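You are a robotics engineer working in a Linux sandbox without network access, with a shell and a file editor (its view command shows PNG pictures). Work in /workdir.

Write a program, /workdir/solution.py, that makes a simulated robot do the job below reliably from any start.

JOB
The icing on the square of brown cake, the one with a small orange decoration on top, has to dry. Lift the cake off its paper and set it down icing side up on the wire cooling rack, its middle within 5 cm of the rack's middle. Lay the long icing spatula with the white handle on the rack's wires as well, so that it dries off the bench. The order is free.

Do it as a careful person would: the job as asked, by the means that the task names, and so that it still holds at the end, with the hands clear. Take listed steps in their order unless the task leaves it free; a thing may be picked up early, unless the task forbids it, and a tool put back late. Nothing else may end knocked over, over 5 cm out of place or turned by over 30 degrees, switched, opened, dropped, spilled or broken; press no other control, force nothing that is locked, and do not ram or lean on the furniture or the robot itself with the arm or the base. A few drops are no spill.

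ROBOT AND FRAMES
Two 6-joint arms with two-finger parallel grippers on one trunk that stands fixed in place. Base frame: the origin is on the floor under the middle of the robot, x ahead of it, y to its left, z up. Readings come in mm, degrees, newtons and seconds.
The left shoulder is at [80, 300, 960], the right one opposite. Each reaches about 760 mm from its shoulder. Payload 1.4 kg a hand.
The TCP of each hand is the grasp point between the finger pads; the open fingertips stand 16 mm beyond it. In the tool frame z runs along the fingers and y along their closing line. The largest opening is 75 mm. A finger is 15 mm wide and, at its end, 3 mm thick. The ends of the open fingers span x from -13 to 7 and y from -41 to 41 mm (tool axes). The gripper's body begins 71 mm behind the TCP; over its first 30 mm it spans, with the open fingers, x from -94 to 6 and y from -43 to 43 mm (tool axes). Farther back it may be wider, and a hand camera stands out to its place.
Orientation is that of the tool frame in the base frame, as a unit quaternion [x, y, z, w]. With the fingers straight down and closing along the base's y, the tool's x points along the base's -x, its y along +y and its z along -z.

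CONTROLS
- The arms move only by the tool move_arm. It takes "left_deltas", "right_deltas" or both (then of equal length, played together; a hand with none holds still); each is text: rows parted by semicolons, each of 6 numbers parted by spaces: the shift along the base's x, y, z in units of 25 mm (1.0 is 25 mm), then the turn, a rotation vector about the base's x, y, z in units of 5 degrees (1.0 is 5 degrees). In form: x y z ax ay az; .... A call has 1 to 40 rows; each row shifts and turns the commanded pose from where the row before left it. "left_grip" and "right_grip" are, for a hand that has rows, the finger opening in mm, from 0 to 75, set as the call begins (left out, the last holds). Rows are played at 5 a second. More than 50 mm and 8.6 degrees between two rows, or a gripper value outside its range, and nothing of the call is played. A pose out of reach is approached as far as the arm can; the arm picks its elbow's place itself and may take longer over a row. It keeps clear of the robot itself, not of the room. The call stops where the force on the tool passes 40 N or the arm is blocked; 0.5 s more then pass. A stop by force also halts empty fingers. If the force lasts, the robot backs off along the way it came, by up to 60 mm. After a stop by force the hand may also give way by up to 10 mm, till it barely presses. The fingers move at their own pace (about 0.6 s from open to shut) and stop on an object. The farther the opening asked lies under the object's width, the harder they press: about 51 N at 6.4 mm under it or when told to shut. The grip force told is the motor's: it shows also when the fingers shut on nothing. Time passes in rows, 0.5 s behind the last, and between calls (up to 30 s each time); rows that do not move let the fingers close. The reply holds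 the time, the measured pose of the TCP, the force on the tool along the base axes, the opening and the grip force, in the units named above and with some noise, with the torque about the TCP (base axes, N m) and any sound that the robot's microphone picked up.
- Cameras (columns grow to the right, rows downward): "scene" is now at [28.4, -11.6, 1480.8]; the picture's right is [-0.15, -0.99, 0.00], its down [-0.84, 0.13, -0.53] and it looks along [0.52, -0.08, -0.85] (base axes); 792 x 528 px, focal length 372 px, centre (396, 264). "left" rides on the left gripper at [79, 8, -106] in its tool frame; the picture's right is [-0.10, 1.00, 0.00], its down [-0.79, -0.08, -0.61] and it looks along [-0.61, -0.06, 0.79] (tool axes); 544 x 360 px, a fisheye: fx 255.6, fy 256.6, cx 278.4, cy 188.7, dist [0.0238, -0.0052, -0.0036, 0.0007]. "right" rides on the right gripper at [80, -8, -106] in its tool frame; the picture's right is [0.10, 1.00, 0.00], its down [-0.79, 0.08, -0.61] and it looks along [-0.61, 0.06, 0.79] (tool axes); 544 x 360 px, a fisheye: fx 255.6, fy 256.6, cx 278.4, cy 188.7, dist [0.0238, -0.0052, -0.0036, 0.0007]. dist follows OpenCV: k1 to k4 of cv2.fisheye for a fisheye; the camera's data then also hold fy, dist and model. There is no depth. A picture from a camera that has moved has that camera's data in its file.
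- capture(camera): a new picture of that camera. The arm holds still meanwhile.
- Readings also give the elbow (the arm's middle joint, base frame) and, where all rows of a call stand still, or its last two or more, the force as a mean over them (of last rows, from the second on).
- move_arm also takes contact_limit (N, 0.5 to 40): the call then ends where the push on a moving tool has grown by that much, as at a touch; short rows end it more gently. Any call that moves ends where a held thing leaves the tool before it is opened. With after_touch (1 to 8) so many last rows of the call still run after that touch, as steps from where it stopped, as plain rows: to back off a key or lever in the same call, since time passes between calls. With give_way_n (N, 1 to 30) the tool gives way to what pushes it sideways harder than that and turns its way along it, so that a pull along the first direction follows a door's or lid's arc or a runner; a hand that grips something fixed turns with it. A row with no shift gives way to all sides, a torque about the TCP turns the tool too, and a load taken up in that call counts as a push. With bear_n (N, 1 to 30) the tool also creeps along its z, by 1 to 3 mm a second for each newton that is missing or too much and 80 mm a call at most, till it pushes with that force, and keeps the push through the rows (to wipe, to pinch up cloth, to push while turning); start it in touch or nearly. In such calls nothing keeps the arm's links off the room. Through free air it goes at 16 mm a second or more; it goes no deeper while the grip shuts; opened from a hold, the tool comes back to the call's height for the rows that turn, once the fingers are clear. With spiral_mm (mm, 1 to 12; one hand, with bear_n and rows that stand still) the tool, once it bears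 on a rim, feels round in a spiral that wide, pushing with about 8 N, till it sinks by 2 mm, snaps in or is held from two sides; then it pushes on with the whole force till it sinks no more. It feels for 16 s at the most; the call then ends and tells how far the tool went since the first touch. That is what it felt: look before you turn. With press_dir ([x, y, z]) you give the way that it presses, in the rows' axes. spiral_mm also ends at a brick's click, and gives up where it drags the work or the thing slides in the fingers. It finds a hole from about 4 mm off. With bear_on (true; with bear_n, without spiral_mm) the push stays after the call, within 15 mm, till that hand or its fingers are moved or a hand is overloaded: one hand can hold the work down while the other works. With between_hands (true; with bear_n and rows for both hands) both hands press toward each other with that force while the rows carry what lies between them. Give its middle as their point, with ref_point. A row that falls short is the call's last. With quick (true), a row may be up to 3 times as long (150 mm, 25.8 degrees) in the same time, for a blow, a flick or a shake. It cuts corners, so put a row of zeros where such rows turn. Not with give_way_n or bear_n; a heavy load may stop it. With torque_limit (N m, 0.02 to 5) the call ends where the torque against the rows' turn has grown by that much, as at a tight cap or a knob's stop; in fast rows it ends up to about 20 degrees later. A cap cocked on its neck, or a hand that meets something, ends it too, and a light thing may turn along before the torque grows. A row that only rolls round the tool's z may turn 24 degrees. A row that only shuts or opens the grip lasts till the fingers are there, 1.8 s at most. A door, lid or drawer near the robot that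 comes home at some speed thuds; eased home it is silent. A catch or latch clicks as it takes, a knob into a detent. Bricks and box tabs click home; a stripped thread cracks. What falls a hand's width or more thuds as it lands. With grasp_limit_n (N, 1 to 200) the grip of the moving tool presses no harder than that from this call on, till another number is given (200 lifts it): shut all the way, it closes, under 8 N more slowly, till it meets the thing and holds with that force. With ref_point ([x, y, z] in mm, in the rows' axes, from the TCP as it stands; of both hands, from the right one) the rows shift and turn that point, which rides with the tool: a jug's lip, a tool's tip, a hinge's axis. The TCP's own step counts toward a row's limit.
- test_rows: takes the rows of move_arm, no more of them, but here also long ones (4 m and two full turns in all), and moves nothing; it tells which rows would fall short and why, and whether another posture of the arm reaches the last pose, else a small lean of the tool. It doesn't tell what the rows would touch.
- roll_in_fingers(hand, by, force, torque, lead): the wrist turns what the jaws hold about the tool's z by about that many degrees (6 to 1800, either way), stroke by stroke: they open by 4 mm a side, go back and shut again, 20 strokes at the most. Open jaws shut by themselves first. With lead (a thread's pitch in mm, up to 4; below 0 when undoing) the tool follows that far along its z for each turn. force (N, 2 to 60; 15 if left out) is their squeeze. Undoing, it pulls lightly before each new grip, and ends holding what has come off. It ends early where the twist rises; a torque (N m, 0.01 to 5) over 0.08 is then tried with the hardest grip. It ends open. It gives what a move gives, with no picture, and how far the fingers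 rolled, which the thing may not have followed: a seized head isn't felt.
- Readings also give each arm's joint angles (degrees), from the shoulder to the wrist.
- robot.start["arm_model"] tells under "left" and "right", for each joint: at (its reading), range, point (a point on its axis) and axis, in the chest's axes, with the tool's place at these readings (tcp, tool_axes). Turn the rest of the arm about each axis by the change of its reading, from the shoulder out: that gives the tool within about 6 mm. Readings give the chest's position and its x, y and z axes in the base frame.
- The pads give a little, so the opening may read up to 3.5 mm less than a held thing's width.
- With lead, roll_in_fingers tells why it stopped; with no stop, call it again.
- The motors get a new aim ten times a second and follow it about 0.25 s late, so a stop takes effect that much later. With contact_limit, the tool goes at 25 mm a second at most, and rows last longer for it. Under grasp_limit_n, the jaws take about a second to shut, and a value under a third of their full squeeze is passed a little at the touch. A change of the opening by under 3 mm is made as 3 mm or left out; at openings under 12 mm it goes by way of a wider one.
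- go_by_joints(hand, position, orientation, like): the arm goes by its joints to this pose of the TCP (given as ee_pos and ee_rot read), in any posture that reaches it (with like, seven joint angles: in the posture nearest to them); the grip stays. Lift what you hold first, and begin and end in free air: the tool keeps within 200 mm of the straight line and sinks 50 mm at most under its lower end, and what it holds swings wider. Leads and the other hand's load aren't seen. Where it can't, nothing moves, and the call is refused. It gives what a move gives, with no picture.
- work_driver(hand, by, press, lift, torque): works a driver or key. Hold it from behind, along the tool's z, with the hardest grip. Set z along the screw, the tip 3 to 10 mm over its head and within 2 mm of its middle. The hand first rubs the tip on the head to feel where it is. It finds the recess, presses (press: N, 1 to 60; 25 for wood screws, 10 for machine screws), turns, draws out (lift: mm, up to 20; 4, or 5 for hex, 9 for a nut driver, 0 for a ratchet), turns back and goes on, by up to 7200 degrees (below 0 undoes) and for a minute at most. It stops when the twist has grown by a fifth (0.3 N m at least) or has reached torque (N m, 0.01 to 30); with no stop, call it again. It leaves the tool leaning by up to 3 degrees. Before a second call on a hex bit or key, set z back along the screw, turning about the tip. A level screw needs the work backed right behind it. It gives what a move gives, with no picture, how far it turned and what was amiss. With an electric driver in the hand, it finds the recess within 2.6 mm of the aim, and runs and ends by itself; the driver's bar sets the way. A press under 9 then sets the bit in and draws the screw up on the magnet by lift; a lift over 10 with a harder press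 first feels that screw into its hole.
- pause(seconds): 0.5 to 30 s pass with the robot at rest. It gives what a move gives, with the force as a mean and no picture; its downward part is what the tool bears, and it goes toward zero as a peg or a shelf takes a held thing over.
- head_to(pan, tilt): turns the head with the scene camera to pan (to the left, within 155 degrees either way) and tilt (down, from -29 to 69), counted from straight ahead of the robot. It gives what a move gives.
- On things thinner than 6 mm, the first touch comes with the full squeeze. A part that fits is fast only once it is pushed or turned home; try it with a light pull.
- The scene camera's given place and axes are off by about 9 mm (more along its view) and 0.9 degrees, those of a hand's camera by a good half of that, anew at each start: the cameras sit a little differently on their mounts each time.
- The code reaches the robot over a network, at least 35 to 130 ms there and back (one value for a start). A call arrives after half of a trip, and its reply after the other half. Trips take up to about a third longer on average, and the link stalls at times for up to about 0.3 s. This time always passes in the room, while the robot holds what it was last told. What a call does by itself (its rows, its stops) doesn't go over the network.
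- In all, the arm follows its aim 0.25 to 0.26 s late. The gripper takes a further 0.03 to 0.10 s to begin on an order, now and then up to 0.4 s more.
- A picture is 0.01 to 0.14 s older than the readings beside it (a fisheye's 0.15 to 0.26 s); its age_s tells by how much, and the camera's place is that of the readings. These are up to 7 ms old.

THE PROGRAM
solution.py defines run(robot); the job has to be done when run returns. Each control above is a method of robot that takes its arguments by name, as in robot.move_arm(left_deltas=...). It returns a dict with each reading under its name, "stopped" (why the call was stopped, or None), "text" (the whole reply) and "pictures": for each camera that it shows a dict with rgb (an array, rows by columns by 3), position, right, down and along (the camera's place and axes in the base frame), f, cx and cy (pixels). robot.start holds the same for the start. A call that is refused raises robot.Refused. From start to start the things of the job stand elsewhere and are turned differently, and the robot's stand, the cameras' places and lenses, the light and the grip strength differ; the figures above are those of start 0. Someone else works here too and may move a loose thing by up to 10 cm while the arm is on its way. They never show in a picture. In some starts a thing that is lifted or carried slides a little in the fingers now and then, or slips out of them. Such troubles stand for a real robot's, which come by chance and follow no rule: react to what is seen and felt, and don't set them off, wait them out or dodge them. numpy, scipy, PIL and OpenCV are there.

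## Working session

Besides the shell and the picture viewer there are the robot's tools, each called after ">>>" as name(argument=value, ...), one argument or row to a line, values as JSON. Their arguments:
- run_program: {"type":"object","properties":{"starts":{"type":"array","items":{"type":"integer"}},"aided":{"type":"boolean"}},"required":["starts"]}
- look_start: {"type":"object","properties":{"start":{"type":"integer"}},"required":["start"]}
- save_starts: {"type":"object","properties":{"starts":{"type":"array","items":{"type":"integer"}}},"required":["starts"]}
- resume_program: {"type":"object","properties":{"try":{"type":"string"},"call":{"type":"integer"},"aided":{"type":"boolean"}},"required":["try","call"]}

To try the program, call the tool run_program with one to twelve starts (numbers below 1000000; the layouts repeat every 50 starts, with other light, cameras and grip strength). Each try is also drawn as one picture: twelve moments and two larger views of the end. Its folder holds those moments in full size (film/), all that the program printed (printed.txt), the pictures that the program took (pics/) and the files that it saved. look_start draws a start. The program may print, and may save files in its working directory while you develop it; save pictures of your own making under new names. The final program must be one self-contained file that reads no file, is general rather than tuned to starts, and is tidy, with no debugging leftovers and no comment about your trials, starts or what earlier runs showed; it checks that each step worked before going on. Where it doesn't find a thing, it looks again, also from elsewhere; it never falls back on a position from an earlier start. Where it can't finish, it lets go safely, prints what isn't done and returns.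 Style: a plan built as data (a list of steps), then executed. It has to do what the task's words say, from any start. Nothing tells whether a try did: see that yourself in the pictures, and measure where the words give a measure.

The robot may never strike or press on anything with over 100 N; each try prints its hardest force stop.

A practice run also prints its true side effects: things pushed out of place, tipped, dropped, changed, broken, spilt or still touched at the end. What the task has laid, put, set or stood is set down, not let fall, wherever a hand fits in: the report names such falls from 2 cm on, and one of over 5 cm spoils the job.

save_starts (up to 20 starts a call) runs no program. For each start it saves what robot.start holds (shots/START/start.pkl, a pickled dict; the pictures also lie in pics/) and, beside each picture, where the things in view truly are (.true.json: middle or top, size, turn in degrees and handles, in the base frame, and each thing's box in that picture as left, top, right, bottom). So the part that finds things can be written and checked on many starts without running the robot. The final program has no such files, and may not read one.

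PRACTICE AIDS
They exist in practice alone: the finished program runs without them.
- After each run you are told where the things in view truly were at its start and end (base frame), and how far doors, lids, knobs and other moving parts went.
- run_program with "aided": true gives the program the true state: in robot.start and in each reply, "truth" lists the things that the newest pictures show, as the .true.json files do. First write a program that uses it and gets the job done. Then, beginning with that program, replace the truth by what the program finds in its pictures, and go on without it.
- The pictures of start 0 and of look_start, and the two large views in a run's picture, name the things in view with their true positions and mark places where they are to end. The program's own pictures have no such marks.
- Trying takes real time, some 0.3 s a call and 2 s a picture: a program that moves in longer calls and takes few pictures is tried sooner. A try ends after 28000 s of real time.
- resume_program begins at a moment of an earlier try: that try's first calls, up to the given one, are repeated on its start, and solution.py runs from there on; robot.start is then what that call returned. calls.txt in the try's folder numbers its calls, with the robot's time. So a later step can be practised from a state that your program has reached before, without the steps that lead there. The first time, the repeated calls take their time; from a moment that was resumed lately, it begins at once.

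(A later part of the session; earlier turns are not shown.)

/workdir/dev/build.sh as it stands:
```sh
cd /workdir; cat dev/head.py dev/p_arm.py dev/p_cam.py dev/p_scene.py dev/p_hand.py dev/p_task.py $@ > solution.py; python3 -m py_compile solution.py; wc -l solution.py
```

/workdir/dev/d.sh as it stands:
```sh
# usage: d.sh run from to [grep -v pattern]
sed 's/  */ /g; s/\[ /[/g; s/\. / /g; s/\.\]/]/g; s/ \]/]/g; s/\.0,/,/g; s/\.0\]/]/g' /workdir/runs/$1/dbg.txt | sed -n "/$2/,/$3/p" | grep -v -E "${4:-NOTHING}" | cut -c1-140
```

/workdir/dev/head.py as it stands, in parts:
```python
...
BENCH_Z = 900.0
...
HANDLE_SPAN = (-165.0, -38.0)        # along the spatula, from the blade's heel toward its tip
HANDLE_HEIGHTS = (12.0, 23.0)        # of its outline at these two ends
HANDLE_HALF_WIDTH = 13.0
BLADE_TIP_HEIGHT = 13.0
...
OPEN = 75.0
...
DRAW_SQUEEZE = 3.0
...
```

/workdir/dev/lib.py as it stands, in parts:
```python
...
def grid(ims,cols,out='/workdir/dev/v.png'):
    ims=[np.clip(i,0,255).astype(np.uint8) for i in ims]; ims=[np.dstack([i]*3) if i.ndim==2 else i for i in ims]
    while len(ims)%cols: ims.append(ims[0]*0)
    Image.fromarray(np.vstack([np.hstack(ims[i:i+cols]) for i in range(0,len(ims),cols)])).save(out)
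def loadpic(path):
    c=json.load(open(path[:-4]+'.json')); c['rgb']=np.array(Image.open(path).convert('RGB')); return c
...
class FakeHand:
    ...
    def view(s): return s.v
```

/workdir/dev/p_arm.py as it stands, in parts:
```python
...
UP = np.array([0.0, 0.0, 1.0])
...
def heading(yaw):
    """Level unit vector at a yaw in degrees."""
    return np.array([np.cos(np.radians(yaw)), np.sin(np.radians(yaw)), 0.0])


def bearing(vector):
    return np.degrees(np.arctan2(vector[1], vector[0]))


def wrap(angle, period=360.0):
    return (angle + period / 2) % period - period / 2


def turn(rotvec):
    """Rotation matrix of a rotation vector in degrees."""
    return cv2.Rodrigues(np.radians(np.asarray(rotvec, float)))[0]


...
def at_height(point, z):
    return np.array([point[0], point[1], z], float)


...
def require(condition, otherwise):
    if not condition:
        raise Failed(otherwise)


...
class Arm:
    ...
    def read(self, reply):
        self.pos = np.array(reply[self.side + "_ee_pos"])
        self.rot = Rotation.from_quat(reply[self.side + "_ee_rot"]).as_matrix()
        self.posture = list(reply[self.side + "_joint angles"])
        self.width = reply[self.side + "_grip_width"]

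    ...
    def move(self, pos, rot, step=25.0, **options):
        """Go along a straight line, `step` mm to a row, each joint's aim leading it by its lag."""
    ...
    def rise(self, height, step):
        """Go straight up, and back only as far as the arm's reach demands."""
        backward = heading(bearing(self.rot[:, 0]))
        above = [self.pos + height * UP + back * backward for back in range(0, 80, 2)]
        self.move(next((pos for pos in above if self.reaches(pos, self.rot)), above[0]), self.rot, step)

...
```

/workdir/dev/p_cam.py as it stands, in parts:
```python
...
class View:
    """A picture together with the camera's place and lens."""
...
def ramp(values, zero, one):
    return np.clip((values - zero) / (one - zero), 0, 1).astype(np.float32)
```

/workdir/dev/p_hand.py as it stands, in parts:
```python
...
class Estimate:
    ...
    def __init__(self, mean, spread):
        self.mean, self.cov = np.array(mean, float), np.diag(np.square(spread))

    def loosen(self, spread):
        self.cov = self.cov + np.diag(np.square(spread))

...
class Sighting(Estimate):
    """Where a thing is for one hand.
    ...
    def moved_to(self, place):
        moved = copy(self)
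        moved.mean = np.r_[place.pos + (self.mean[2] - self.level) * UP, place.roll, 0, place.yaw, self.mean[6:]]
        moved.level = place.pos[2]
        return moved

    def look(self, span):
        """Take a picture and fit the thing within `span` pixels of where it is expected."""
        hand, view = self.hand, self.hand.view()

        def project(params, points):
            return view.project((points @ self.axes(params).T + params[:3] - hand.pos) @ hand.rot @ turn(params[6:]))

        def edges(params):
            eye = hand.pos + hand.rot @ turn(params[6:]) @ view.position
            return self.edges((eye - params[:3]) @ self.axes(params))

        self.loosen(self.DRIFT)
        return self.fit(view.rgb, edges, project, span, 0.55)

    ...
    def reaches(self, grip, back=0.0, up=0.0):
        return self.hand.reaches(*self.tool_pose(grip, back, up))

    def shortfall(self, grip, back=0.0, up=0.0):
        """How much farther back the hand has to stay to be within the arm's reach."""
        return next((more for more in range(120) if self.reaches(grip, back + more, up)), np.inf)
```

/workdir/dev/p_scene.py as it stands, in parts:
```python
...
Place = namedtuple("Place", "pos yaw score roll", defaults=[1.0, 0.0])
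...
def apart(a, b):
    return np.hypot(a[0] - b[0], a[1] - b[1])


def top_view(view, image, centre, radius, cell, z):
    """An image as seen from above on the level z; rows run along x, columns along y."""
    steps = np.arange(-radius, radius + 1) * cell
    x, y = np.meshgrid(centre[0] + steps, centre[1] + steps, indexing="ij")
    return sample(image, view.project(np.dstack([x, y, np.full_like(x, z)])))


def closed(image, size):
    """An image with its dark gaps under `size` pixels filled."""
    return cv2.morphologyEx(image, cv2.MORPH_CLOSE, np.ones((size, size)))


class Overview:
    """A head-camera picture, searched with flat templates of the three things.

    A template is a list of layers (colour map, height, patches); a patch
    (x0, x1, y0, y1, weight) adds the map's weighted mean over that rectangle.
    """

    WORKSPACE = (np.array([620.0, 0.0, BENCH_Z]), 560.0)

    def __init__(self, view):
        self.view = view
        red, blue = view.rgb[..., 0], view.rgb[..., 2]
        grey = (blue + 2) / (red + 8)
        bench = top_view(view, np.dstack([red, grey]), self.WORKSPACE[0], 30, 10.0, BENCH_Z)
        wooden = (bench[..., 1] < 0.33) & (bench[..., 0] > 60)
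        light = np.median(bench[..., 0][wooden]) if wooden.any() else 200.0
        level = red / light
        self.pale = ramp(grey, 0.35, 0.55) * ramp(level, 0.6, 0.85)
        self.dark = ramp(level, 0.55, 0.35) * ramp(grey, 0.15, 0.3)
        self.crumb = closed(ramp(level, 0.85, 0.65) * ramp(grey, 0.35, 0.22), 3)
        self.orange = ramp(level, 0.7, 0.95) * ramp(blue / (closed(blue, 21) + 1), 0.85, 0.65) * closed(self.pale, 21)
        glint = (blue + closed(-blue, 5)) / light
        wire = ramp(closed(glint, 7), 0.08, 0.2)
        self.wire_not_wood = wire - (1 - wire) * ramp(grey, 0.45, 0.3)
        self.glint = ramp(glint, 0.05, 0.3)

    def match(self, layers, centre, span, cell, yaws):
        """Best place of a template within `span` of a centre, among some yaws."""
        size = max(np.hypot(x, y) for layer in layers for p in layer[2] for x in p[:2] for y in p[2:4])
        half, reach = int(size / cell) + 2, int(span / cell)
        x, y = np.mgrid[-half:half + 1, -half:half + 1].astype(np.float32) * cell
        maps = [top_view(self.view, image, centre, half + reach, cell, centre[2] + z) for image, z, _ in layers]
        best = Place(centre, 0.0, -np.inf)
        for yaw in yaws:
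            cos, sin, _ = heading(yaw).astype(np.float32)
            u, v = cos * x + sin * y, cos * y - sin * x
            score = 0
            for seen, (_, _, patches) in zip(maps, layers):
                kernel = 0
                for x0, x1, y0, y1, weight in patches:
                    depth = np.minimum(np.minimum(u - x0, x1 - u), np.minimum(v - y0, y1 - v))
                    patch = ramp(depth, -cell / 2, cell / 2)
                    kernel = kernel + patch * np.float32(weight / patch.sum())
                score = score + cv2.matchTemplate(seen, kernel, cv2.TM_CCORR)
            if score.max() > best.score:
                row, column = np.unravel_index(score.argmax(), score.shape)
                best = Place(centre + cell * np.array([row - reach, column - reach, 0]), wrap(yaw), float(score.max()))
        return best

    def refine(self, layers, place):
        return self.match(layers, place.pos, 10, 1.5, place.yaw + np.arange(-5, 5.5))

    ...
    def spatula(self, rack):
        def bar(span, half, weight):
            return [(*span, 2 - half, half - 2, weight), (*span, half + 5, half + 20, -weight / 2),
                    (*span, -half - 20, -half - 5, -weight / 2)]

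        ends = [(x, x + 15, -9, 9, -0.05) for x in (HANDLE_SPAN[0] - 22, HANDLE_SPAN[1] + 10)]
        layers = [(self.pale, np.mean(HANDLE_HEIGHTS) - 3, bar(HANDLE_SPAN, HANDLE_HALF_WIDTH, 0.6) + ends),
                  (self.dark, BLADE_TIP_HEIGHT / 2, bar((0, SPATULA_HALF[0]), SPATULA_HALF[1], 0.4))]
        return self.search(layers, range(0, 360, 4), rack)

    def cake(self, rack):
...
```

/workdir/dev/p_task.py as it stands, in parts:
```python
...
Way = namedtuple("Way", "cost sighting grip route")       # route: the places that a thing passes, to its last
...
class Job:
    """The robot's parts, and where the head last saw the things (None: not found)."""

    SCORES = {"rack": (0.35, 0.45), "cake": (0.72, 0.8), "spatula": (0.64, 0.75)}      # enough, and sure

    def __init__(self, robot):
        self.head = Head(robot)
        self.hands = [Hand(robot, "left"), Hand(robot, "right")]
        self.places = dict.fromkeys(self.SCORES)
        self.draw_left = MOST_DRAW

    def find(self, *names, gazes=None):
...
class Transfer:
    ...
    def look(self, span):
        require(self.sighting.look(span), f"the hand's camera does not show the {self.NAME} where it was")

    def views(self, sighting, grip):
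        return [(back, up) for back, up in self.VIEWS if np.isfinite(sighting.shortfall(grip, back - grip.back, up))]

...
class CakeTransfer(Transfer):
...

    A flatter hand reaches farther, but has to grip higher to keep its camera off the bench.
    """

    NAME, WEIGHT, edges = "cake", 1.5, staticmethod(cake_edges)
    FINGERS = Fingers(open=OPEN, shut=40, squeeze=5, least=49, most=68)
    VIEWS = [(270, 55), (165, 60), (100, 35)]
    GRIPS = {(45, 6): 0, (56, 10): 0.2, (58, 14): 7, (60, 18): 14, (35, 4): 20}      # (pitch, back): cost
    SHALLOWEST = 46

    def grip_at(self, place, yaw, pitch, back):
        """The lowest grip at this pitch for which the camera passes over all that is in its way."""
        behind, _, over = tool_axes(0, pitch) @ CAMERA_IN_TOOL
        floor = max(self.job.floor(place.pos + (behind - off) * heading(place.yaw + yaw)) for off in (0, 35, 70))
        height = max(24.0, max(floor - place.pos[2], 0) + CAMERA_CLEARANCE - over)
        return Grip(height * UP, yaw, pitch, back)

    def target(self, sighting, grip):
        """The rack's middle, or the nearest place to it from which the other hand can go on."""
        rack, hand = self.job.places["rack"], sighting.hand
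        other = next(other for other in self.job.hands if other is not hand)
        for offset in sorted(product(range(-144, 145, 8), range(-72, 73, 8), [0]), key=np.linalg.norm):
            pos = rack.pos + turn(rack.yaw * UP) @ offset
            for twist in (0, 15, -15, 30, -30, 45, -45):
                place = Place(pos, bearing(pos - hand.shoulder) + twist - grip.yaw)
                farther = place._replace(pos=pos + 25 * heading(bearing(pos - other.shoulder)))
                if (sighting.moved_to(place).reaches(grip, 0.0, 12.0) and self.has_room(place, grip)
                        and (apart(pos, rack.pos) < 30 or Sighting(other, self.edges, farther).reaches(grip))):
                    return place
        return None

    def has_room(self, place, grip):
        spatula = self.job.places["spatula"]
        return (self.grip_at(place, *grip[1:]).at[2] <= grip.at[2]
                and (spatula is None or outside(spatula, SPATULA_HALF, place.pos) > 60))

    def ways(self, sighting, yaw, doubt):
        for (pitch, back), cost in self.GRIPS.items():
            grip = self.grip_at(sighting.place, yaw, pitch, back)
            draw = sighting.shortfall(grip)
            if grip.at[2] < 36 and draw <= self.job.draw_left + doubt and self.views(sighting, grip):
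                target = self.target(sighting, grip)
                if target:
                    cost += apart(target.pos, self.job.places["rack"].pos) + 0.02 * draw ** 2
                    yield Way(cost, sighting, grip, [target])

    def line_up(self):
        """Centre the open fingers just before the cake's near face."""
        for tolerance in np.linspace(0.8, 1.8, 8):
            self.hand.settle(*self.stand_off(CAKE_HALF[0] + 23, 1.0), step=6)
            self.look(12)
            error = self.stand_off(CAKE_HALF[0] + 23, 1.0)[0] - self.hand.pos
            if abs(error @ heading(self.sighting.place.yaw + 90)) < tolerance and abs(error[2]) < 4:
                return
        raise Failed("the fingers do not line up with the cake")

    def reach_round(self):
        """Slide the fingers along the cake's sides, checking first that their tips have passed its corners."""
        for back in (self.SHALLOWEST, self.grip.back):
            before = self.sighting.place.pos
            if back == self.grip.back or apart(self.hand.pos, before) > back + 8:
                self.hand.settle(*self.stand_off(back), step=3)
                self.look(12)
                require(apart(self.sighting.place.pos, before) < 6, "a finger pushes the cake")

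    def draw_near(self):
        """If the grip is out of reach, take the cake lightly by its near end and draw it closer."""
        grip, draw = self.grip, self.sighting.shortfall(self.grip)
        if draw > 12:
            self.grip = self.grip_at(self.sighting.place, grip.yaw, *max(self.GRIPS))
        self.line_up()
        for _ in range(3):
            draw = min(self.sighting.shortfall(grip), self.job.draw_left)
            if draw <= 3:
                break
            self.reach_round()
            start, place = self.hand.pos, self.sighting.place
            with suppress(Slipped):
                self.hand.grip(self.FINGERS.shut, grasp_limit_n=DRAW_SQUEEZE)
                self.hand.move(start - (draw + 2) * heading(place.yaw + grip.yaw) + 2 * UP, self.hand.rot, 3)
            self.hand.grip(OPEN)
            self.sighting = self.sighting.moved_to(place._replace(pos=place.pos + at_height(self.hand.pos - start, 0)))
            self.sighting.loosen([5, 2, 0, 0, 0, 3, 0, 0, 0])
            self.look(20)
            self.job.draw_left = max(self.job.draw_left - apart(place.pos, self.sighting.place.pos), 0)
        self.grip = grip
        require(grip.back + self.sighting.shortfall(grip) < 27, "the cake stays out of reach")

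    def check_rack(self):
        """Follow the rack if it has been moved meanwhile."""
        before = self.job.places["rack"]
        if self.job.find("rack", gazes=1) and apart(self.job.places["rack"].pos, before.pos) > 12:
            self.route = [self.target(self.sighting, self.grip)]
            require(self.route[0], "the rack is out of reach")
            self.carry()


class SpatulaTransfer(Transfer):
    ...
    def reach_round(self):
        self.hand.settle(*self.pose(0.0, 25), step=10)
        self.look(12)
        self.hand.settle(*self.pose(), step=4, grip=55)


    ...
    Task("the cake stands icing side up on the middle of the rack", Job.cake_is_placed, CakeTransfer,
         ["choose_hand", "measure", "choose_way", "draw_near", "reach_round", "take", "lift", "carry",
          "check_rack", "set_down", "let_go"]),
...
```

View /workdir/runs/015_start6/film.png

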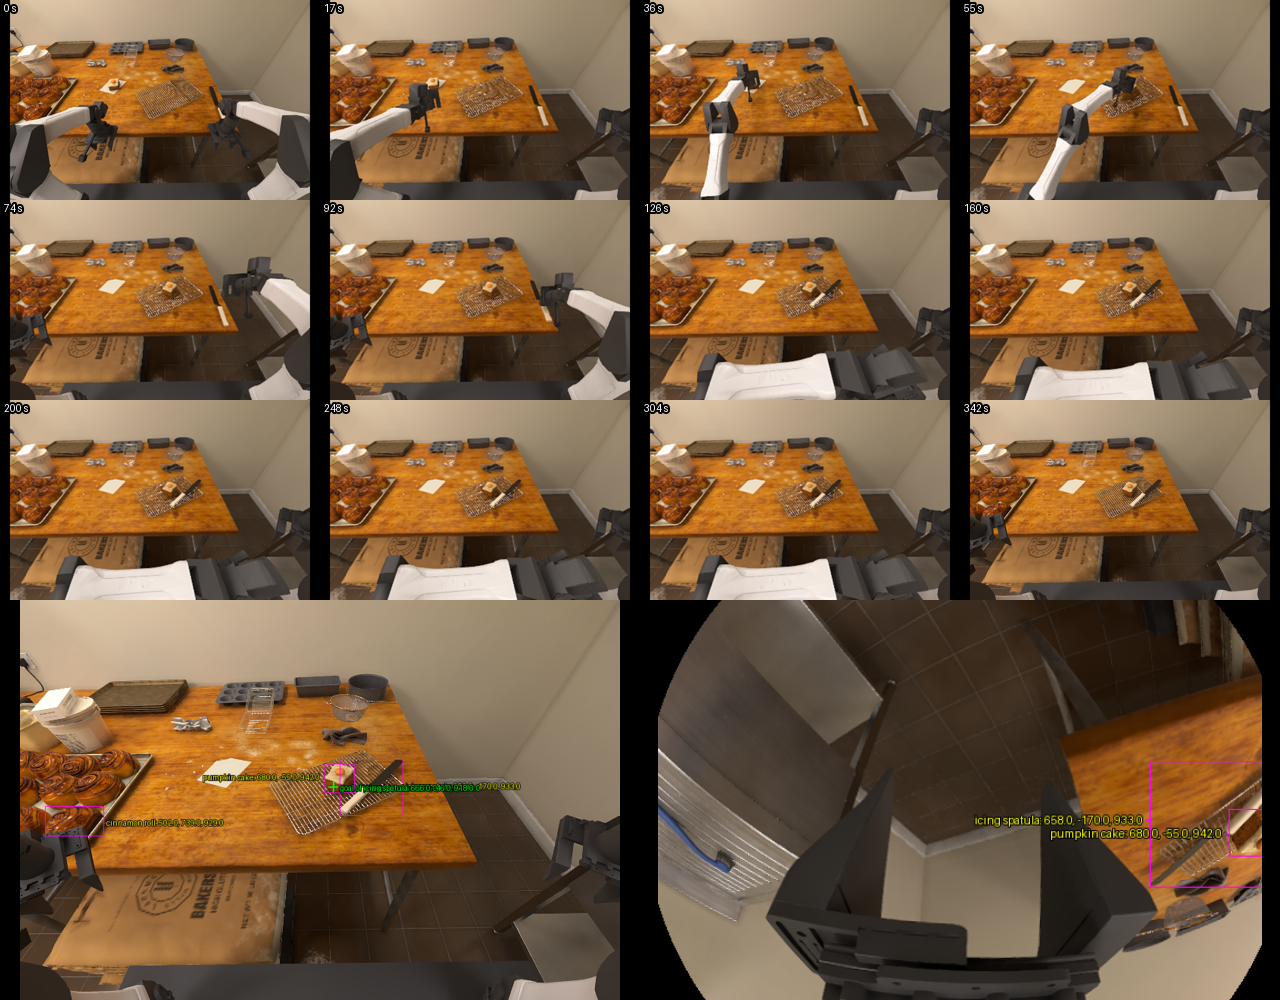

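```bash
cd /workdir; sh dev/d.sh 015_start15 ^SURVEY NONE "mv|look" | cut -c1-110 | head -48; sh dev/d.sh 015_start24 ^DRAW_NEAR ^LIFT "mv" | cut -c1-130
```

```text
SURVEY call 0 
 rack [651 -152 918] 166 s0.75
 cake [764 214.5 900] 9 s0.83
 spat [560 -384 900] -3 s0.95
CHOOSE_HAND call 8 {'cake': [773, 203, 925], 'tula': [570, -402, 915]}
 way left Grip(at=array([0 , 0 , 34.3]), yaw=0, pitch=60, back=18) ['[612.2 -142.3 918] -39 s1.00']
MEASURE call 8 
 cake [765.5 216 900] 5 s0.76
 learn [765.5 216 900] [771.2 201.8 900] [2.7 -0.7 1.1 -0.2 -0.6 -0.1]
 rack [653.5 -164 918] 165 s0.77
 cake [1183 -289.5 900] 60 s0.64
 spat [560 -396 900] -4 s0.95
CHOOSE_WAY call 18 {'cake': [773, 203, 925], 'tula': [570, -402, 915]}
 way left Grip(at=array([0 , 0 , 34.3]), yaw=0, pitch=60, back=18) ['[621.1 -130.5 918] -37 s1.00']
DRAW_NEAR call 18 
 grip (40,) 60.9
 grip (75,) 75.0
REACH_ROUND call 31 {'cake': [762, 204, 925], 'tula': [570, -402, 915]}
TAKE call 33 {'cake': [762, 204, 925], 'tula': [570, -402, 915]}
 grip (40,) 55.0
LIFT call 35 {'cake': [764, 203, 925], 'tula': [570, -402, 915]}
CARRY call 36 {'cake': [748, 205, 961], 'tula': [570, -402, 915]}
CHECK_RACK call 37 {'cake': [620, -127, 963], 'tula': [570, -402, 915]}
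 rack [653.5 -164 918] 165 s0.51
SET_DOWN call 38 {'cake': [620, -127, 963], 'tula': [570, -402, 915]}
LET_GO call 41 {'cake': [629, -134, 943], 'tula': [570, -402, 915]}
 grip (np.float64(75.0),) 75.0
SURVEY call 45 {'cake': [629, -134, 942], 'tula': [570, -402, 915]}
 rack [653.5 -164 918] 165 s0.72
 cake [618.2 -132 918] 140 s1.00
 spat [563 -397.5 900] -3 s0.95
CHOOSE_HAND call 49 {'cake': [629, -134, 942], 'tula': [570, -402, 915]}
 way right Grip(at=array([0., 0., 25]), yaw=180, pitch=56, back=10) ['[653.5 -164 918] -167 s1.00']
MEASURE call 49 
 cake [608.9 -149.9 918] 138 s0.59
 rack [653.5 -164 918] 165 s0.44
 cake [608.9 -149.9 918] 138 s0.59
 spat [561.5 -397.5 900] -3 s0.95
CHOOSE_WAY call 57 {'cake': [629, -134, 942], 'tula': [570, -402, 915]}
FAILED
GIVE_UP call 57 
 grip (np.float64(75.0),) 75.0
SURVEY call 62 {'cake': [629, -134, 942], 'tula': [570, -402, 915]}
 rack [653.5 -164 918] 165 s0.72
 cake [618.2 -132 918] 140 s1.00
 spat [563 -397.5 900] -3 s0.95
CHOOSE_HAND call 66 {'cake': [629, -134, 942], 'tula': [570, -402, 915]}
 way right Grip(at=array([0., 0., 25]), yaw=180, pitch=56, back=10) ['[653.5 -164 918] -167 s1.00']
DRAW_NEAR call 17 
 look 19 0.91 [767.2 303 911.2 -0 -0.1 10.9 -0.1 3.4 -1.1] rel [-61.8 0 27.3] [773, 303, 925]
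 look 21 0.90 [767.7 302.9 911.6 -0 -0.1 11 -0 3.5 -1.1] rel [-46.5 -0.8 25.8] [773, 303, 925]
 look 23 0.77 [770.2 302.5 912 -0 -0.1 10.8 0.1 3.4 -1] rel [-16.4 -1.4 26.8] [773, 303, 925]
 grip (40,) 60.1
 grip (75,) 74.9
 look 30 0.77 [768.1 300.1 913.4 0 0 10.7 0.1 3.2 -1] rel [-18.9 -0.5 22.9] [773, 303, 925]
 look 32 0.78 [770.1 300.8 912.9 -0 0 10.3 0.1 3.4 -1.1] rel [-18.3 0.2 26.4] [773, 303, 925]
 grip (40,) 60.1
 grip (75,) 74.9
 look 38 0.80 [765.9 299.6 913.4 0 -0 10.1 0.1 3.5 -1.1] rel [-21 -0.6 26.3] [770, 303, 925]
 look 40 0.78 [767.4 301.7 912.6 -0 -0 10.3 -0.1 3.7 -1.2] rel [-15.2 -3 27.6] [770, 303, 925]
 grip (40,) 62.8
 grip (75,) 74.9
 look 46 0.77 [765.5 298.2 913.7 0 -0 11.3 -0.1 3.8 -1.1] rel [-17.8 -0.9 26.2] [770, 301, 925]
REACH_ROUND call 46 {'cake': [770, 301, 925], 'tula': [657, -295, 915]}
 look 48 0.75 [767.5 298.7 913.5 -0 -0 11.2 -0.1 4 -1.1] rel [-13.9 -1 27.3] [770, 301, 925]
TAKE call 48 {'cake': [770, 301, 925], 'tula': [657, -295, 915]}
 grip (40,) 60.1
LIFT call 50 {'cake': [772, 302, 924], 'tula': [657, -295, 915]}
```

```bash
cd /workdir; sh dev/d.sh 015_start15 "MEASURE call 49" "^LIFT" "mv|rack|spat|cake" | cut -c1-130; cat dev/t21.py | head -12
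```

```text
MEASURE call 49 
 look 55 0.74 [633.6 -142.7 903.4 0.1 0 139.3 -1.8 0.2 2.1] rel [117.9 3.3 72.4] [629, -134, 942]
FAILED
GIVE_UP call 57 
 grip (np.float64(75.0),) 75.0
 way right Grip(at=array([0., 0., 25]), yaw=180, pitch=56, back=10) ['[653.5 -164 918] -167 s1.00']
MEASURE call 66 
 look 69 0.84 [626.4 -140.6 906 -0 0 141.5 1.1 -0.2 -0.5] rel [112.9 -4.4 73.6] [629, -134, 942]
 way right Grip(at=array([0., 0., 25]), yaw=180, pitch=56, back=10) ['[653.5 -164 918] -167 s1.00']
DRAW_NEAR call 71 
 look 74 0.67 [630.3 -140 907.9 -0 0.1 142 -0 -0.5 -0.2] rel [63.5 2.7 23.4] [629, -134, 942]
 look 76 0.62 [631.3 -140.7 908 -0 0.1 142 -0.1 -0.5 -0.2] rel [61.2 1 28.6] [629, -134, 942]
 look 78 0.61 [631.5 -140.8 908.1 -0 0.1 142 -0.1 -0.5 -0.1] rel [61 0 27] [629, -134, 942]
 look 80 0.60 [632.3 -140.6 908.6 0 0.1 142.1 -0.3 -0.6 -0.1] rel [45 1.4 26.8] [629, -134, 942]
 look 82 0.64 [629.5 -139.4 911.9 -0 0.2 141.7 0 -1.3 -0.1] rel [7.1 2.2 23.7] [629, -134, 943]
 grip (40,) 55.0
exec(open('dev/lib.py').read())
class R: pass
np.set_printoptions(precision=0)
def job(n):
    for s,d,T in shots():
        if s==n:
            r=R(); r.start=d; j=Job(r)
            P=lambda k,z,y=None: Place(at_height(T[k]['centre'],z),T[k].get('yaw',y))
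            j.places=dict(rack=P('cooling rack',918),cake=P('pumpkin cake',900,10.5),spatula=P('icing spatula',900)); return j
if __name__=='__main__':
    j=job(15); c=CakeTransfer(j); c.choose_hand(); c.choose_way(); print(c.route); j.places['cake']=c.route[0]
    S=Sighting(j.hands[1],cake_edges,c.route[0])
```

```bash
cd /workdir; python3 - <<'E'
p='dev/p_scene.py'; s=open(p).read()
s=s.replace('''    steps = np.arange(-radius, radius + 1) * cell
    x, y = np.meshgrid(centre[0] + steps, centre[1] + steps, indexing="ij")
''','''    x, y = np.meshgrid(*(centre[i] + cell * np.arange(-radii[i], radii[i] + 1) for i in (0, 1)), indexing="ij")
''').replace("def top_view(view, image, centre, radius, cell, z)","def top_view(view, image, centre, radii, cell, z)")
s=s.replace("WORKSPACE = (np.array([620.0, 0.0, BENCH_Z]), 560.0)","WORKSPACE = (np.array([650.0, 0.0, BENCH_Z]), (310.0, 600.0))       # its middle and half size")
s=s.replace("self.WORKSPACE[0], 30, 10.0","self.WORKSPACE[0], (30, 30), 10.0")
s=s.replace("half, reach = int(size / cell) + 2, int(span / cell)","half, reach = int(size / cell) + 2, np.divide(span, cell).astype(int)")
s=s.replace('''                row, column = np.unravel_index(score.argmax(), score.shape)
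                best = Place(centre + cell * np.array([row - reach, column - reach, 0]), wrap(yaw), float(score.max()))''','''                offset = np.unravel_index(score.argmax(), score.shape) - reach
                best = Place(centre + cell * np.r_[offset, 0], wrap(yaw), float(score.max()))''')
s=s.replace("place.pos, 10, 1.5","place.pos, (10, 10), 1.5")
open(p,'w').write(s)

p='dev/p_hand.py'; s=open(p).read()
s=s.replace("project, span, 0.55)","project, span, np.clip(0.7 * self.share, 0.45, 0.62))")
s=s.replace("""np.diag(np.square(spread))

    def loosen""","""np.diag(np.square(spread))
        self.share = 0.8                 # of the outline, found in the last picture

    def loosen""")
open(p,'w').write(s)

p='dev/p_task.py'; s=open(p).read()
old=s[s.index("    def target(self, sighting, grip):"):s.index("    def has_room(")]
new='''    def target(self, sighting, grip):
        """The rack's middle, or the nearest place to it from which the other hand can go on."""
        rack, hand = self.job.places["rack"], sighting.hand
        other = Sighting(next(other for other in self.job.hands if other is not hand), self.edges, rack)
        for offset in sorted(product(range(-144, 145, 8), range(-72, 73, 8), [0]), key=np.linalg.norm):
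            pos = rack.pos + turn(rack.yaw * UP) @ offset
            for twist in (0, 15, -15, 30, -30, 45, -45):
                place = Place(pos, bearing(pos - hand.shoulder) + twist - grip.yaw)
                handy = (other.moved_to(Place(pos, place.yaw + error)).reaches(grip, back)
                         for error, back in product((-10, 10), (-25, 90)))
                if (sighting.moved_to(place).reaches(grip, 0.0, 12.0) and self.has_room(place, grip)
                        and (apart(pos, rack.pos) < self.NEAR_ENOUGH or all(handy))):
                    return place
        return None

'''
s=s.replace(old,new)
old=s[s.index("            draw = sighting.shortfall(grip)\n"):s.index("    def line_up(")]
new='''            draw = sighting.shortfall(grip)
            if (grip.at[2] < 36 and back + draw - self.job.draw_left < self.BACK_TO_LIFT + doubt
                    and self.views(sighting, grip)):
                target = self.target(sighting, grip)
                if target:
                    miss = apart(target.pos, self.job.places["rack"].pos)
                    cost += 0.02 * draw ** 2 + (miss if miss < self.NEAR_ENOUGH else 60)
                    yield Way(cost, sighting, grip, [target])

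'''
s=s.replace(old,new)
s=s.replace("    SHALLOWEST = 46\n","    BACK_AT_CORNERS, BACK_TO_LIFT = 46, 27       # the fingertips are past its corners; the hold bears its weight\n    NEAR_ENOUGH = 30                             # to the rack's middle\n")
s=s.replace("self.SHALLOWEST","self.BACK_AT_CORNERS")
old=s[s.index("    def draw_near("):s.index("    def check_rack(")]
new='''    def draw_near(self):
        """If the grip is out of reach, take the cake lightly by its near end and draw it closer."""
        grip = self.grip
        if self.sighting.shortfall(grip) > 12:
            self.grip = self.grip_at(self.sighting.place, grip.yaw, *max(self.GRIPS))
        self.line_up()
        self.reach_round()
        for _ in range(3):
            place, draw = self.sighting.place, min(self.sighting.shortfall(grip), self.job.draw_left)
            if draw <= min(7, 22 - grip.back):
                break
            self.draw(draw + 8)
            self.reach_round()
            self.job.draw_left = max(self.job.draw_left - apart(place.pos, self.sighting.place.pos), 0)
        require(grip.back + self.sighting.shortfall(grip) < self.BACK_TO_LIFT, "the cake stays out of reach")
        if self.grip is not grip:
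            self.grip = grip
            self.reach_round()

    def draw(self, distance):
        start, place = self.hand.pos, self.sighting.place
        with suppress(Slipped):
            self.hand.grip(self.FINGERS.shut, grasp_limit_n=DRAW_SQUEEZE)
            self.hand.move(start - distance * heading(place.yaw + self.grip.yaw) + 5 * UP, self.hand.rot, 3)
        self.hand.grip(OPEN)
        self.sighting = self.sighting.moved_to(place._replace(pos=place.pos + at_height(self.hand.pos - start, 0)))
        self.sighting.loosen([5, 2, 0, 0, 0, 3, 0, 0, 0])
        self.look(20)

'''
s=s.replace(old,new)
s=s.replace('"draw_near", "reach_round", "take"','"draw_near", "take"')
open(p,'w').write(s)
E
cat > dev/t26.py <<'E'
exec(open('dev/lib.py').read())
for r in sorted(glob.glob(f'runs/{sys.argv[1]}')):
    f=sorted(glob.glob(r+'/pics/*scene.png'))[-1]; t=time.time()
    o=Overview(View(loadpic(f))); k=o.rack()
    print(r[5:],*[f'{p.pos.round()} {p.yaw:.0f} s{p.score:.2f}' for p in (k,o.cake(k),o.spatula(k))],f'{time.time()-t:.1f}s')
E
python3 dev/t26.py '01[15]_*'; python3 dev/t19.py | cut -c1-60 | sed -n 4,5p
```

```text
011_start0 [562. -28. 918.] 137 s0.62 [569. -35. 918.] 146 s0.98 [492. -93. 918.] -40 s0.83 0.7s
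011_start5 [608.  50. 918.] -1 s0.65 [604.  61. 918.] 154 s1.05 [607. -37. 918.] -2 s0.87 0.6s
011_start8 [602.  40. 918.] 110 s0.80 [756. 394. 900.] 11 s0.96 [519.  30. 918.] 98 s0.65 0.6s
015_start15 [ 650. -152.  918.] 166 s0.68 [ 638. -150.  918.] 18 s0.98 [ 630. -238.  918.] -14 s0.92 0.6s
015_start24 [572. -60. 918.] 80 s0.63 [581. -58. 918.] 142 s1.06 [671. -79. 918.] 67 s0.74 0.6s
015_start27 [612.  20. 918.] 94 s0.70 [605.  23. 918.] 151 s1.01 [513.  -7. 918.] -86 s0.77 0.6s
015_start34 [668. -92. 918.] 9 s0.61 [663. -89. 918.] 146 s1.02 [ 691. -177.  918.] 3 s0.96 0.6s
015_start6 [671. -57. 918.] 119 s0.69 [684. -64. 918.] 150 s0.94 [ 671. -183.  918.] -43 s0.75 0.6s
015_start8 [602.  40. 918.] 110 s0.81 [750. 388. 900.] 11 s0.92 [524.  31. 918.] 99 s0.64 0.6s
14 l p56 h25 draw 20 miss 0 0.3s | r -54.0 (0, 51) 0 2 17->1
15 l p60 h34 draw 15 miss 64 then r p45 draw 0 6.4s | r -54.
```

```bash
cd /workdir; cat > dev/t27.py <<'E'
exec(open('dev/lib.py').read())
ims=[]
for r in ('015_start8','015_start24','015_start27'):
    f=sorted(glob.glob('runs/'+r+'/pics/*scene.png'))[-1]
    o=Overview(View(loadpic(f))); k=o.rack(); c=o.view.project(k.pos).astype(int)
    for im in (o.view.rgb,o.pale*255,o.dark*255): ims.append(cv2.resize(im[c[1]-65:c[1]+75,c[0]-110:c[0]+110],None,fx=2,fy=2,interpolation=cv2.INTER_CUBIC))
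grid(ims,3)
E
python3 dev/t27.py
```

```text
(no output)
```

View /workdir/dev/v.png

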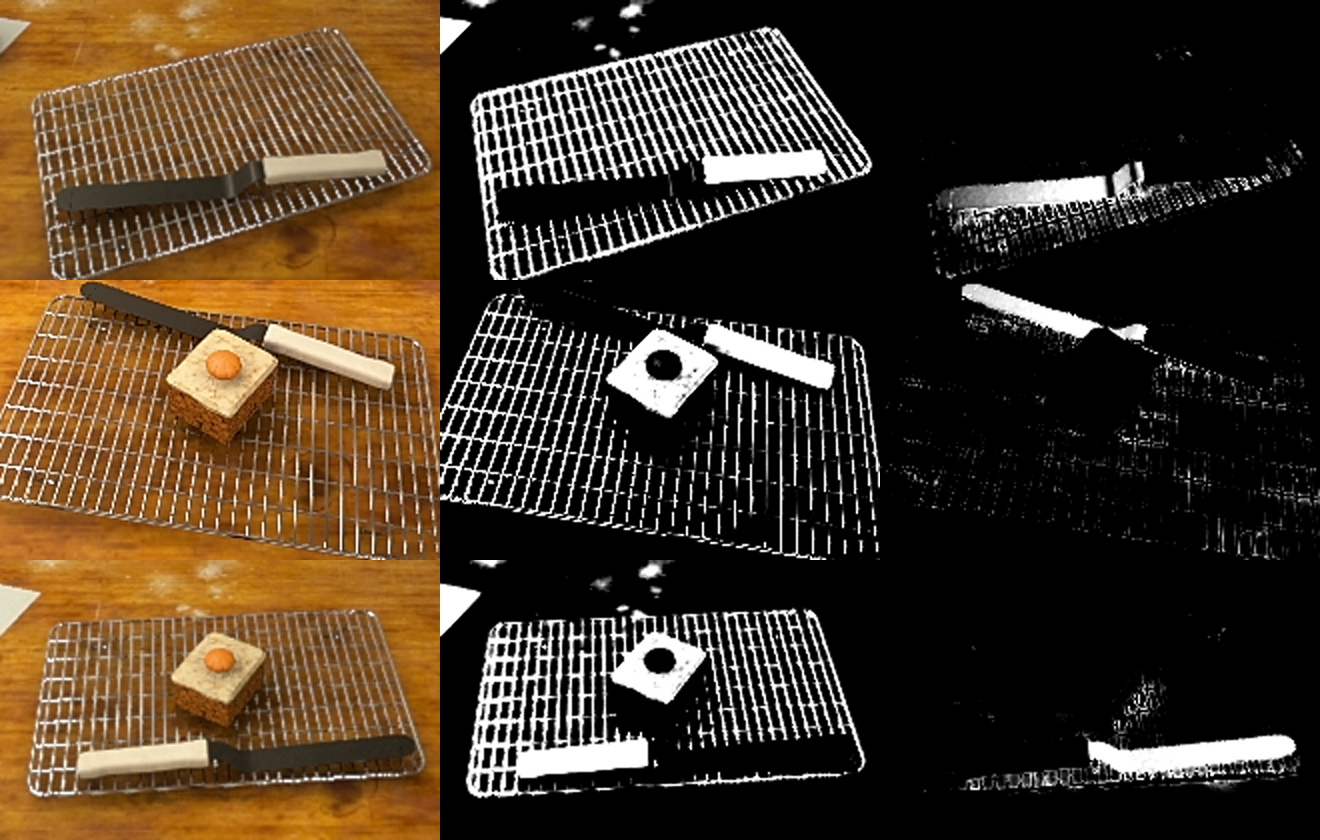

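```bash
cd /workdir; python3 - <<'E'
p='dev/p_scene.py'; s=open(p).read()
s=s.replace('''class Overview:''','''def opened(image, size):
    """An image without its bright lines under `size` pixels."""
    return -closed(-image, size)


class Overview:''')
s=s.replace("glint = (blue + closed(-blue, 5)) / light","glint = (blue - opened(blue, 5)) / light")
s=s.replace("""        layers = [(self.pale, np.mean(HANDLE_HEIGHTS) - 3, bar(HANDLE_SPAN, HANDLE_HALF_WIDTH, 0.6) + ends),
                  (self.dark, BLADE_TIP_HEIGHT / 2,""","""        layers = [(opened(self.pale, 5), np.mean(HANDLE_HEIGHTS) - 3, bar(HANDLE_SPAN, HANDLE_HALF_WIDTH, 0.6) + ends),
                  (opened(self.dark, 5), BLADE_TIP_HEIGHT / 2,""")
s=s.replace("ramp(level, 0.55, 0.35)","ramp(level, 0.6, 0.42)")
open(p,'w').write(s)
E
cat > dev/t28.py <<'E'
exec(open('dev/lib.py').read())
# true and false scores of the head detector on survey pictures
T=[];F=[]
for r in sorted(glob.glob('runs/01[1345]_*')+glob.glob('runs/006_*')):
    fs=sorted(glob.glob(r+'/pics/*scene.png'))
    for f in {fs[1],fs[-1]}:
        v=View(loadpic(f)); o=Overview(v); k=o.rack(); s=o.spatula(k)
        px=v.project(np.array([s.pos+a*heading(s.yaw)+b*heading(s.yaw+90)+z*UP for a in(-180,180) for b in(-22,22) for z in (0,32)]))
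        cv2.fillConvexPoly(v.rgb,cv2.convexHull(px.astype(np.int32)),(190,115,30))
        g=Overview(v).spatula(k); T.append(s.score); F.append(g.score)
        if s.score<.8 or g.score>.58: print(f,s.pos,round(s.score,2),g.pos,round(g.score,2))
print(np.percentile(T,[0,10,50]),np.percentile(F,[50,90,100]))
E
python3 dev/t28.py
```

```text
runs/014_start8/pics/105_scene.png [ 533. -301.  900.] 0.63 [ 538.5 -257.   900. ] 0.39
[0.63 0.83 0.95] [0.43 0.46 0.48]
```

```bash
cd /workdir; python3 - <<'E'
p='dev/p_task.py'; s=open(p).read()
s=s.replace('"spatula": (0.64, 0.75)','"spatula": (0.6, 0.75)')
open(p,'w').write(s)
p='dev/p_arm.py'; s=open(p).read()
s=s.replace('''        backward = heading(bearing(self.rot[:, 0]))
        above = [self.pos + height * UP + back * backward for back in range(0, 80, 2)]
''','''        above = [self.pos + height * UP + back * heading(bearing(way))
                 for way in (self.rot[:, 0], self.shoulder - self.pos) for back in range(0, 100, 2)]
''')
open(p,'w').write(s)
E
sh dev/build.sh dev/x_dbg.py
```

```text
1095 solution.py
```

>>> run_program(
  starts=[8,15,1,2,3,4,7,9,10,11,12,13],
  aided=true,
)

```text
start 8: the program ran to its end; ended at 135 s after 86 calls; force stops 0; side effects: none; picture: runs/016_start8/film.png
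truly, at the start (base frame, mm): pumpkin cake middle [773.0, 403.0, 925.0]; cooling rack top [621.0, 49.0, 918.0], turned 110.0 degrees; icing spatula middle [552.0, -288.0, 915.0], turned -20.0 degrees; cooling rack middle [621.0, 49.0, 909.0], turned 110.0 degrees
truly, at the end (base frame, mm): pumpkin cake middle [610.0, 0.0, 943.0]; icing spatula middle [676.0, -51.0, 933.0], turned 50.0 degrees; cinnamon roll middle [502.0, 789.0, 929.0]
done: the cake stands icing side up on the middle of the rack
done: the spatula lies on the rack's wires

start 15: the program ran to its end; ended at 315 s after 204 calls; force stops 0; side effects: none; picture: runs/016_start15/film.png
truly, at the start (base frame, mm): pumpkin cake middle [773.0, 203.0, 925.0]; cooling rack top [663.0, -167.0, 918.0], turned 165.0 degrees; icing spatula middle [570.0, -402.0, 915.0], turned -3.0 degrees; cinnamon roll middle [502.0, 589.0, 929.0]; flour sack middle [455.0, 390.0, 553.0], turned -90.0 degrees; cooling rack middle [663.0, -167.0, 909.0], turned 165.0 degrees
truly, at the end (base frame, mm): pumpkin cake middle [664.0, -162.0, 942.0]; cooling rack top [663.0, -167.0, 918.0], turned 165.0 degrees; icing spatula middle [646.0, -253.0, 933.0], turned -13.0 degrees; cinnamon roll middle [502.0, 589.0, 929.0]; cinnamon roll middle [505.0, 733.0, 929.0]
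draw_near: the hand's camera does not show the cake where it was
choose_way: no hand can bring the cake onto the rack
done: the cake stands icing side up on the middle of the rack
done: the spatula lies on the rack's wires

start 1: the program ran to its end; ended at 135 s after 86 calls; force stops 0; side effects: none; picture: runs/016_start1/film.png
truly, at the start (base frame, mm): pumpkin cake middle [773.0, 303.0, 925.0]; cooling rack top [605.0, -112.0, 918.0], turned -168.0 degrees; icing spatula middle [657.0, -327.0, 915.0], turned -2.0 degrees; cooling rack middle [605.0, -112.0, 909.0], turned -168.0 degrees; flour sack middle [455.0, 490.0, 553.0], turned -90.0 degrees; cinnamon roll middle [502.0, 689.0, 929.0]
truly, at the end (base frame, mm): pumpkin cake middle [610.0, -108.0, 942.0]; cooling rack top [605.0, -112.0, 918.0], turned -168.0 degrees; icing spatula middle [630.0, -196.0, 933.0], turned 6.0 degrees; cinnamon roll middle [502.0, 689.0, 929.0]
done: the cake stands icing side up on the middle of the rack
done: the spatula lies on the rack's wires

start 2: the program ran to its end; ended at 160 s after 107 calls; force stops 0; side effects: none; picture: runs/016_start2/film.png
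truly, at the start (base frame, mm): pumpkin cake middle [773.0, 353.0, 925.0]; cooling rack top [608.0, 91.0, 918.0], turned -171.0 degrees; icing spatula middle [511.0, -319.0, 915.0], turned -39.0 degrees; cooling rack middle [608.0, 91.0, 909.0], turned -171.0 degrees; flour sack middle [455.0, 540.0, 553.0], turned -90.0 degrees
truly, at the end (base frame, mm): pumpkin cake middle [611.0, 88.0, 942.0]; icing spatula middle [632.0, 1.0, 933.0], turned 3.0 degrees; cinnamon roll middle [502.0, 739.0, 929.0]
carry: stopped in row 19 (right hand): the held thing left the tool; the commanded pose is now the measured one
done: the cake stands icing side up on the middle of the rack
done: the spatula lies on the rack's wires

start 3: the program ran to its end; ended at 120 s after 78 calls; force stops 0; side effects: none; picture: runs/016_start3/film.png
truly, at the start (base frame, mm): pumpkin cake middle [773.0, 303.0, 925.0]; cooling rack top [566.0, 18.0, 918.0], turned 178.0 degrees; icing spatula middle [588.0, -313.0, 915.0], turned -31.0 degrees; cooling rack middle [566.0, 18.0, 909.0], turned 178.0 degrees; flour sack middle [455.0, 490.0, 553.0], turned -90.0 degrees; cinnamon roll middle [502.0, 689.0, 929.0]
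truly, at the end (base frame, mm): pumpkin cake middle [570.0, 16.0, 942.0]; icing spatula middle [563.0, -67.0, 933.0], turned -7.0 degrees; cinnamon roll middle [502.0, 689.0, 929.0]
done: the cake stands icing side up on the middle of the rack
done: the spatula lies on the rack's wires

start 4: the program ran to its end; ended at 125 s after 81 calls; force stops 0; side effects: none; picture: runs/016_start4/film.png
truly, at the start (base frame, mm): pumpkin cake middle [773.0, 303.0, 925.0]; cooling rack top [576.0, 32.0, 918.0], turned -171.0 degrees; icing spatula middle [602.0, -289.0, 915.0], turned -42.0 degrees; cooling rack middle [576.0, 32.0, 909.0], turned -171.0 degrees; flour sack middle [455.0, 490.0, 553.0], turned -90.0 degrees; cinnamon roll middle [502.0, 689.0, 929.0]
truly, at the end (base frame, mm): pumpkin cake middle [578.0, 36.0, 942.0]; icing spatula middle [595.0, -47.0, 933.0], turned 4.0 degrees; cinnamon roll middle [502.0, 689.0, 929.0]
done: the cake stands icing side up on the middle of the rack
done: the spatula lies on the rack's wires

start 7: the program ran to its end; ended at 125 s after 82 calls; force stops 0; side effects: none; picture: runs/016_start7/film.png
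truly, at the start (base frame, mm): pumpkin cake middle [723.0, 353.0, 925.0]; cooling rack top [621.0, 52.0, 918.0], turned 19.0 degrees; icing spatula middle [675.0, -257.0, 915.0], turned -38.0 degrees; cooling rack middle [621.0, 52.0, 909.0], turned 19.0 degrees
truly, at the end (base frame, mm): pumpkin cake middle [629.0, 64.0, 942.0]; icing spatula middle [661.0, -16.0, 933.0], turned 14.0 degrees; cinnamon roll middle [452.0, 739.0, 929.0]
done: the cake stands icing side up on the middle of the rack
done: the spatula lies on the rack's wires

start 9: the program ran to its end; ended at 127 s after 83 calls; force stops 0; side effects: none; picture: runs/016_start9/film.png
truly, at the start (base frame, mm): pumpkin cake middle [773.0, 303.0, 925.0]; cooling rack top [580.0, 30.0, 918.0], turned 0.0 degrees; icing spatula middle [675.0, -153.0, 915.0], turned 6.0 degrees; cooling rack middle [580.0, 30.0, 909.0], turned 0.0 degrees; flour sack middle [455.0, 490.0, 553.0], turned -90.0 degrees; cinnamon roll middle [502.0, 689.0, 929.0]
truly, at the end (base frame, mm): pumpkin cake middle [581.0, 29.0, 942.0]; icing spatula middle [597.0, -54.0, 933.0], turned 1.0 degrees; cinnamon roll middle [502.0, 689.0, 929.0]
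done: the cake stands icing side up on the middle of the rack
done: the spatula lies on the rack's wires

start 10: the program ran to its end; ended at 133 s after 85 calls; force stops 0; side effects: none; picture: runs/016_start10/film.png
truly, at the start (base frame, mm): pumpkin cake middle [773.0, 303.0, 925.0]; cooling rack top [650.0, -12.0, 918.0], turned 15.0 degrees; icing spatula middle [523.0, -325.0, 915.0], turned 2.0 degrees; flour sack middle [455.0, 490.0, 553.0], turned -90.0 degrees; cooling rack middle [650.0, -12.0, 909.0], turned 15.0 degrees; icing crumb middle [686.0, 501.0, 901.0], turned -10.0 degrees; cinnamon roll middle [502.0, 689.0, 929.0]
truly, at the end (base frame, mm): pumpkin cake middle [654.0, -14.0, 942.0]; cooling rack top [650.0, -12.0, 918.0], turned 16.0 degrees; icing spatula middle [684.0, -101.0, 933.0], turned 9.0 degrees; cinnamon roll middle [502.0, 689.0, 929.0]
done: the cake stands icing side up on the middle of the rack
done: the spatula lies on the rack's wires

start 11: the program ran to its end; ended at 172 s after 113 calls; force stops 0; side effects: none; picture: runs/016_start11/film.png
truly, at the start (base frame, mm): pumpkin cake middle [773.0, 353.0, 925.0]; cooling rack top [580.0, -25.0, 918.0], turned -168.0 degrees; icing spatula middle [679.0, -306.0, 915.0], turned -31.0 degrees; cooling rack middle [580.0, -25.0, 909.0], turned -168.0 degrees; flour sack middle [455.0, 540.0, 553.0], turned -90.0 degrees
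truly, at the end (base frame, mm): pumpkin cake middle [579.0, -27.0, 942.0]; cooling rack top [580.0, -25.0, 918.0], turned -168.0 degrees; icing spatula middle [594.0, -95.0, 932.0], turned 24.0 degrees; cinnamon roll middle [502.0, 739.0, 929.0]
carry: stopped in row 10 (right hand): the held thing left the tool; the commanded pose is now the measured one
carry: stopped in row 4 (right hand): the held thing left the tool; the commanded pose is now the measured one
done: the cake stands icing side up on the middle of the rack
done: the spatula lies on the rack's wires

start 12: the program ran to its end; ended at 196 s after 127 calls; force stops 0; side effects: none; picture: runs/016_start12/film.png
truly, at the start (base frame, mm): pumpkin cake middle [773.0, 303.0, 925.0]; cooling rack top [601.0, -95.0, 918.0], turned 119.0 degrees; icing spatula middle [703.0, -386.0, 915.0], turned 3.0 degrees; cooling rack middle [601.0, -95.0, 909.0], turned 119.0 degrees; flour sack middle [455.0, 490.0, 553.0], turned -90.0 degrees; icing crumb middle [686.0, 501.0, 901.0], turned -10.0 degrees; cinnamon roll middle [502.0, 689.0, 929.0]
truly, at the end (base frame, mm): pumpkin cake middle [603.0, -91.0, 942.0]; cooling rack top [601.0, -95.0, 918.0], turned 119.0 degrees; icing spatula middle [523.0, -149.0, 933.0], turned -58.0 degrees; cinnamon roll middle [502.0, 689.0, 929.0]
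lift: stopped in row 7 (right hand): the held thing left the tool; the commanded pose is now the measured one
lift: stopped in row 10 (right hand): the held thing left the tool; the commanded pose is now the measured one
done: the cake stands icing side up on the middle of the rack
done: the spatula lies on the rack's wires

start 13: the program ran to its end; ended at 129 s after 83 calls; force stops 0; side effects: none; picture: runs/016_start13/film.png
truly, at the start (base frame, mm): pumpkin cake middle [773.0, 253.0, 925.0]; cooling rack top [528.0, -100.0, 918.0], turned -178.0 degrees; icing spatula middle [608.0, -339.0, 915.0], turned 5.0 degrees; cooling rack middle [528.0, -100.0, 909.0], turned -178.0 degrees; flour sack middle [455.0, 440.0, 553.0], turned -90.0 degrees; cinnamon roll middle [502.0, 639.0, 929.0]
truly, at the end (base frame, mm): pumpkin cake middle [525.0, -99.0, 942.0]; cooling rack top [528.0, -100.0, 918.0], turned -178.0 degrees; icing spatula middle [541.0, -189.0, 933.0], turned -2.0 degrees; cinnamon roll middle [502.0, 639.0, 929.0]; cinnamon roll middle [505.0, 783.0, 929.0]
done: the cake stands icing side up on the middle of the rack
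done: the spatula lies on the rack's wires
```

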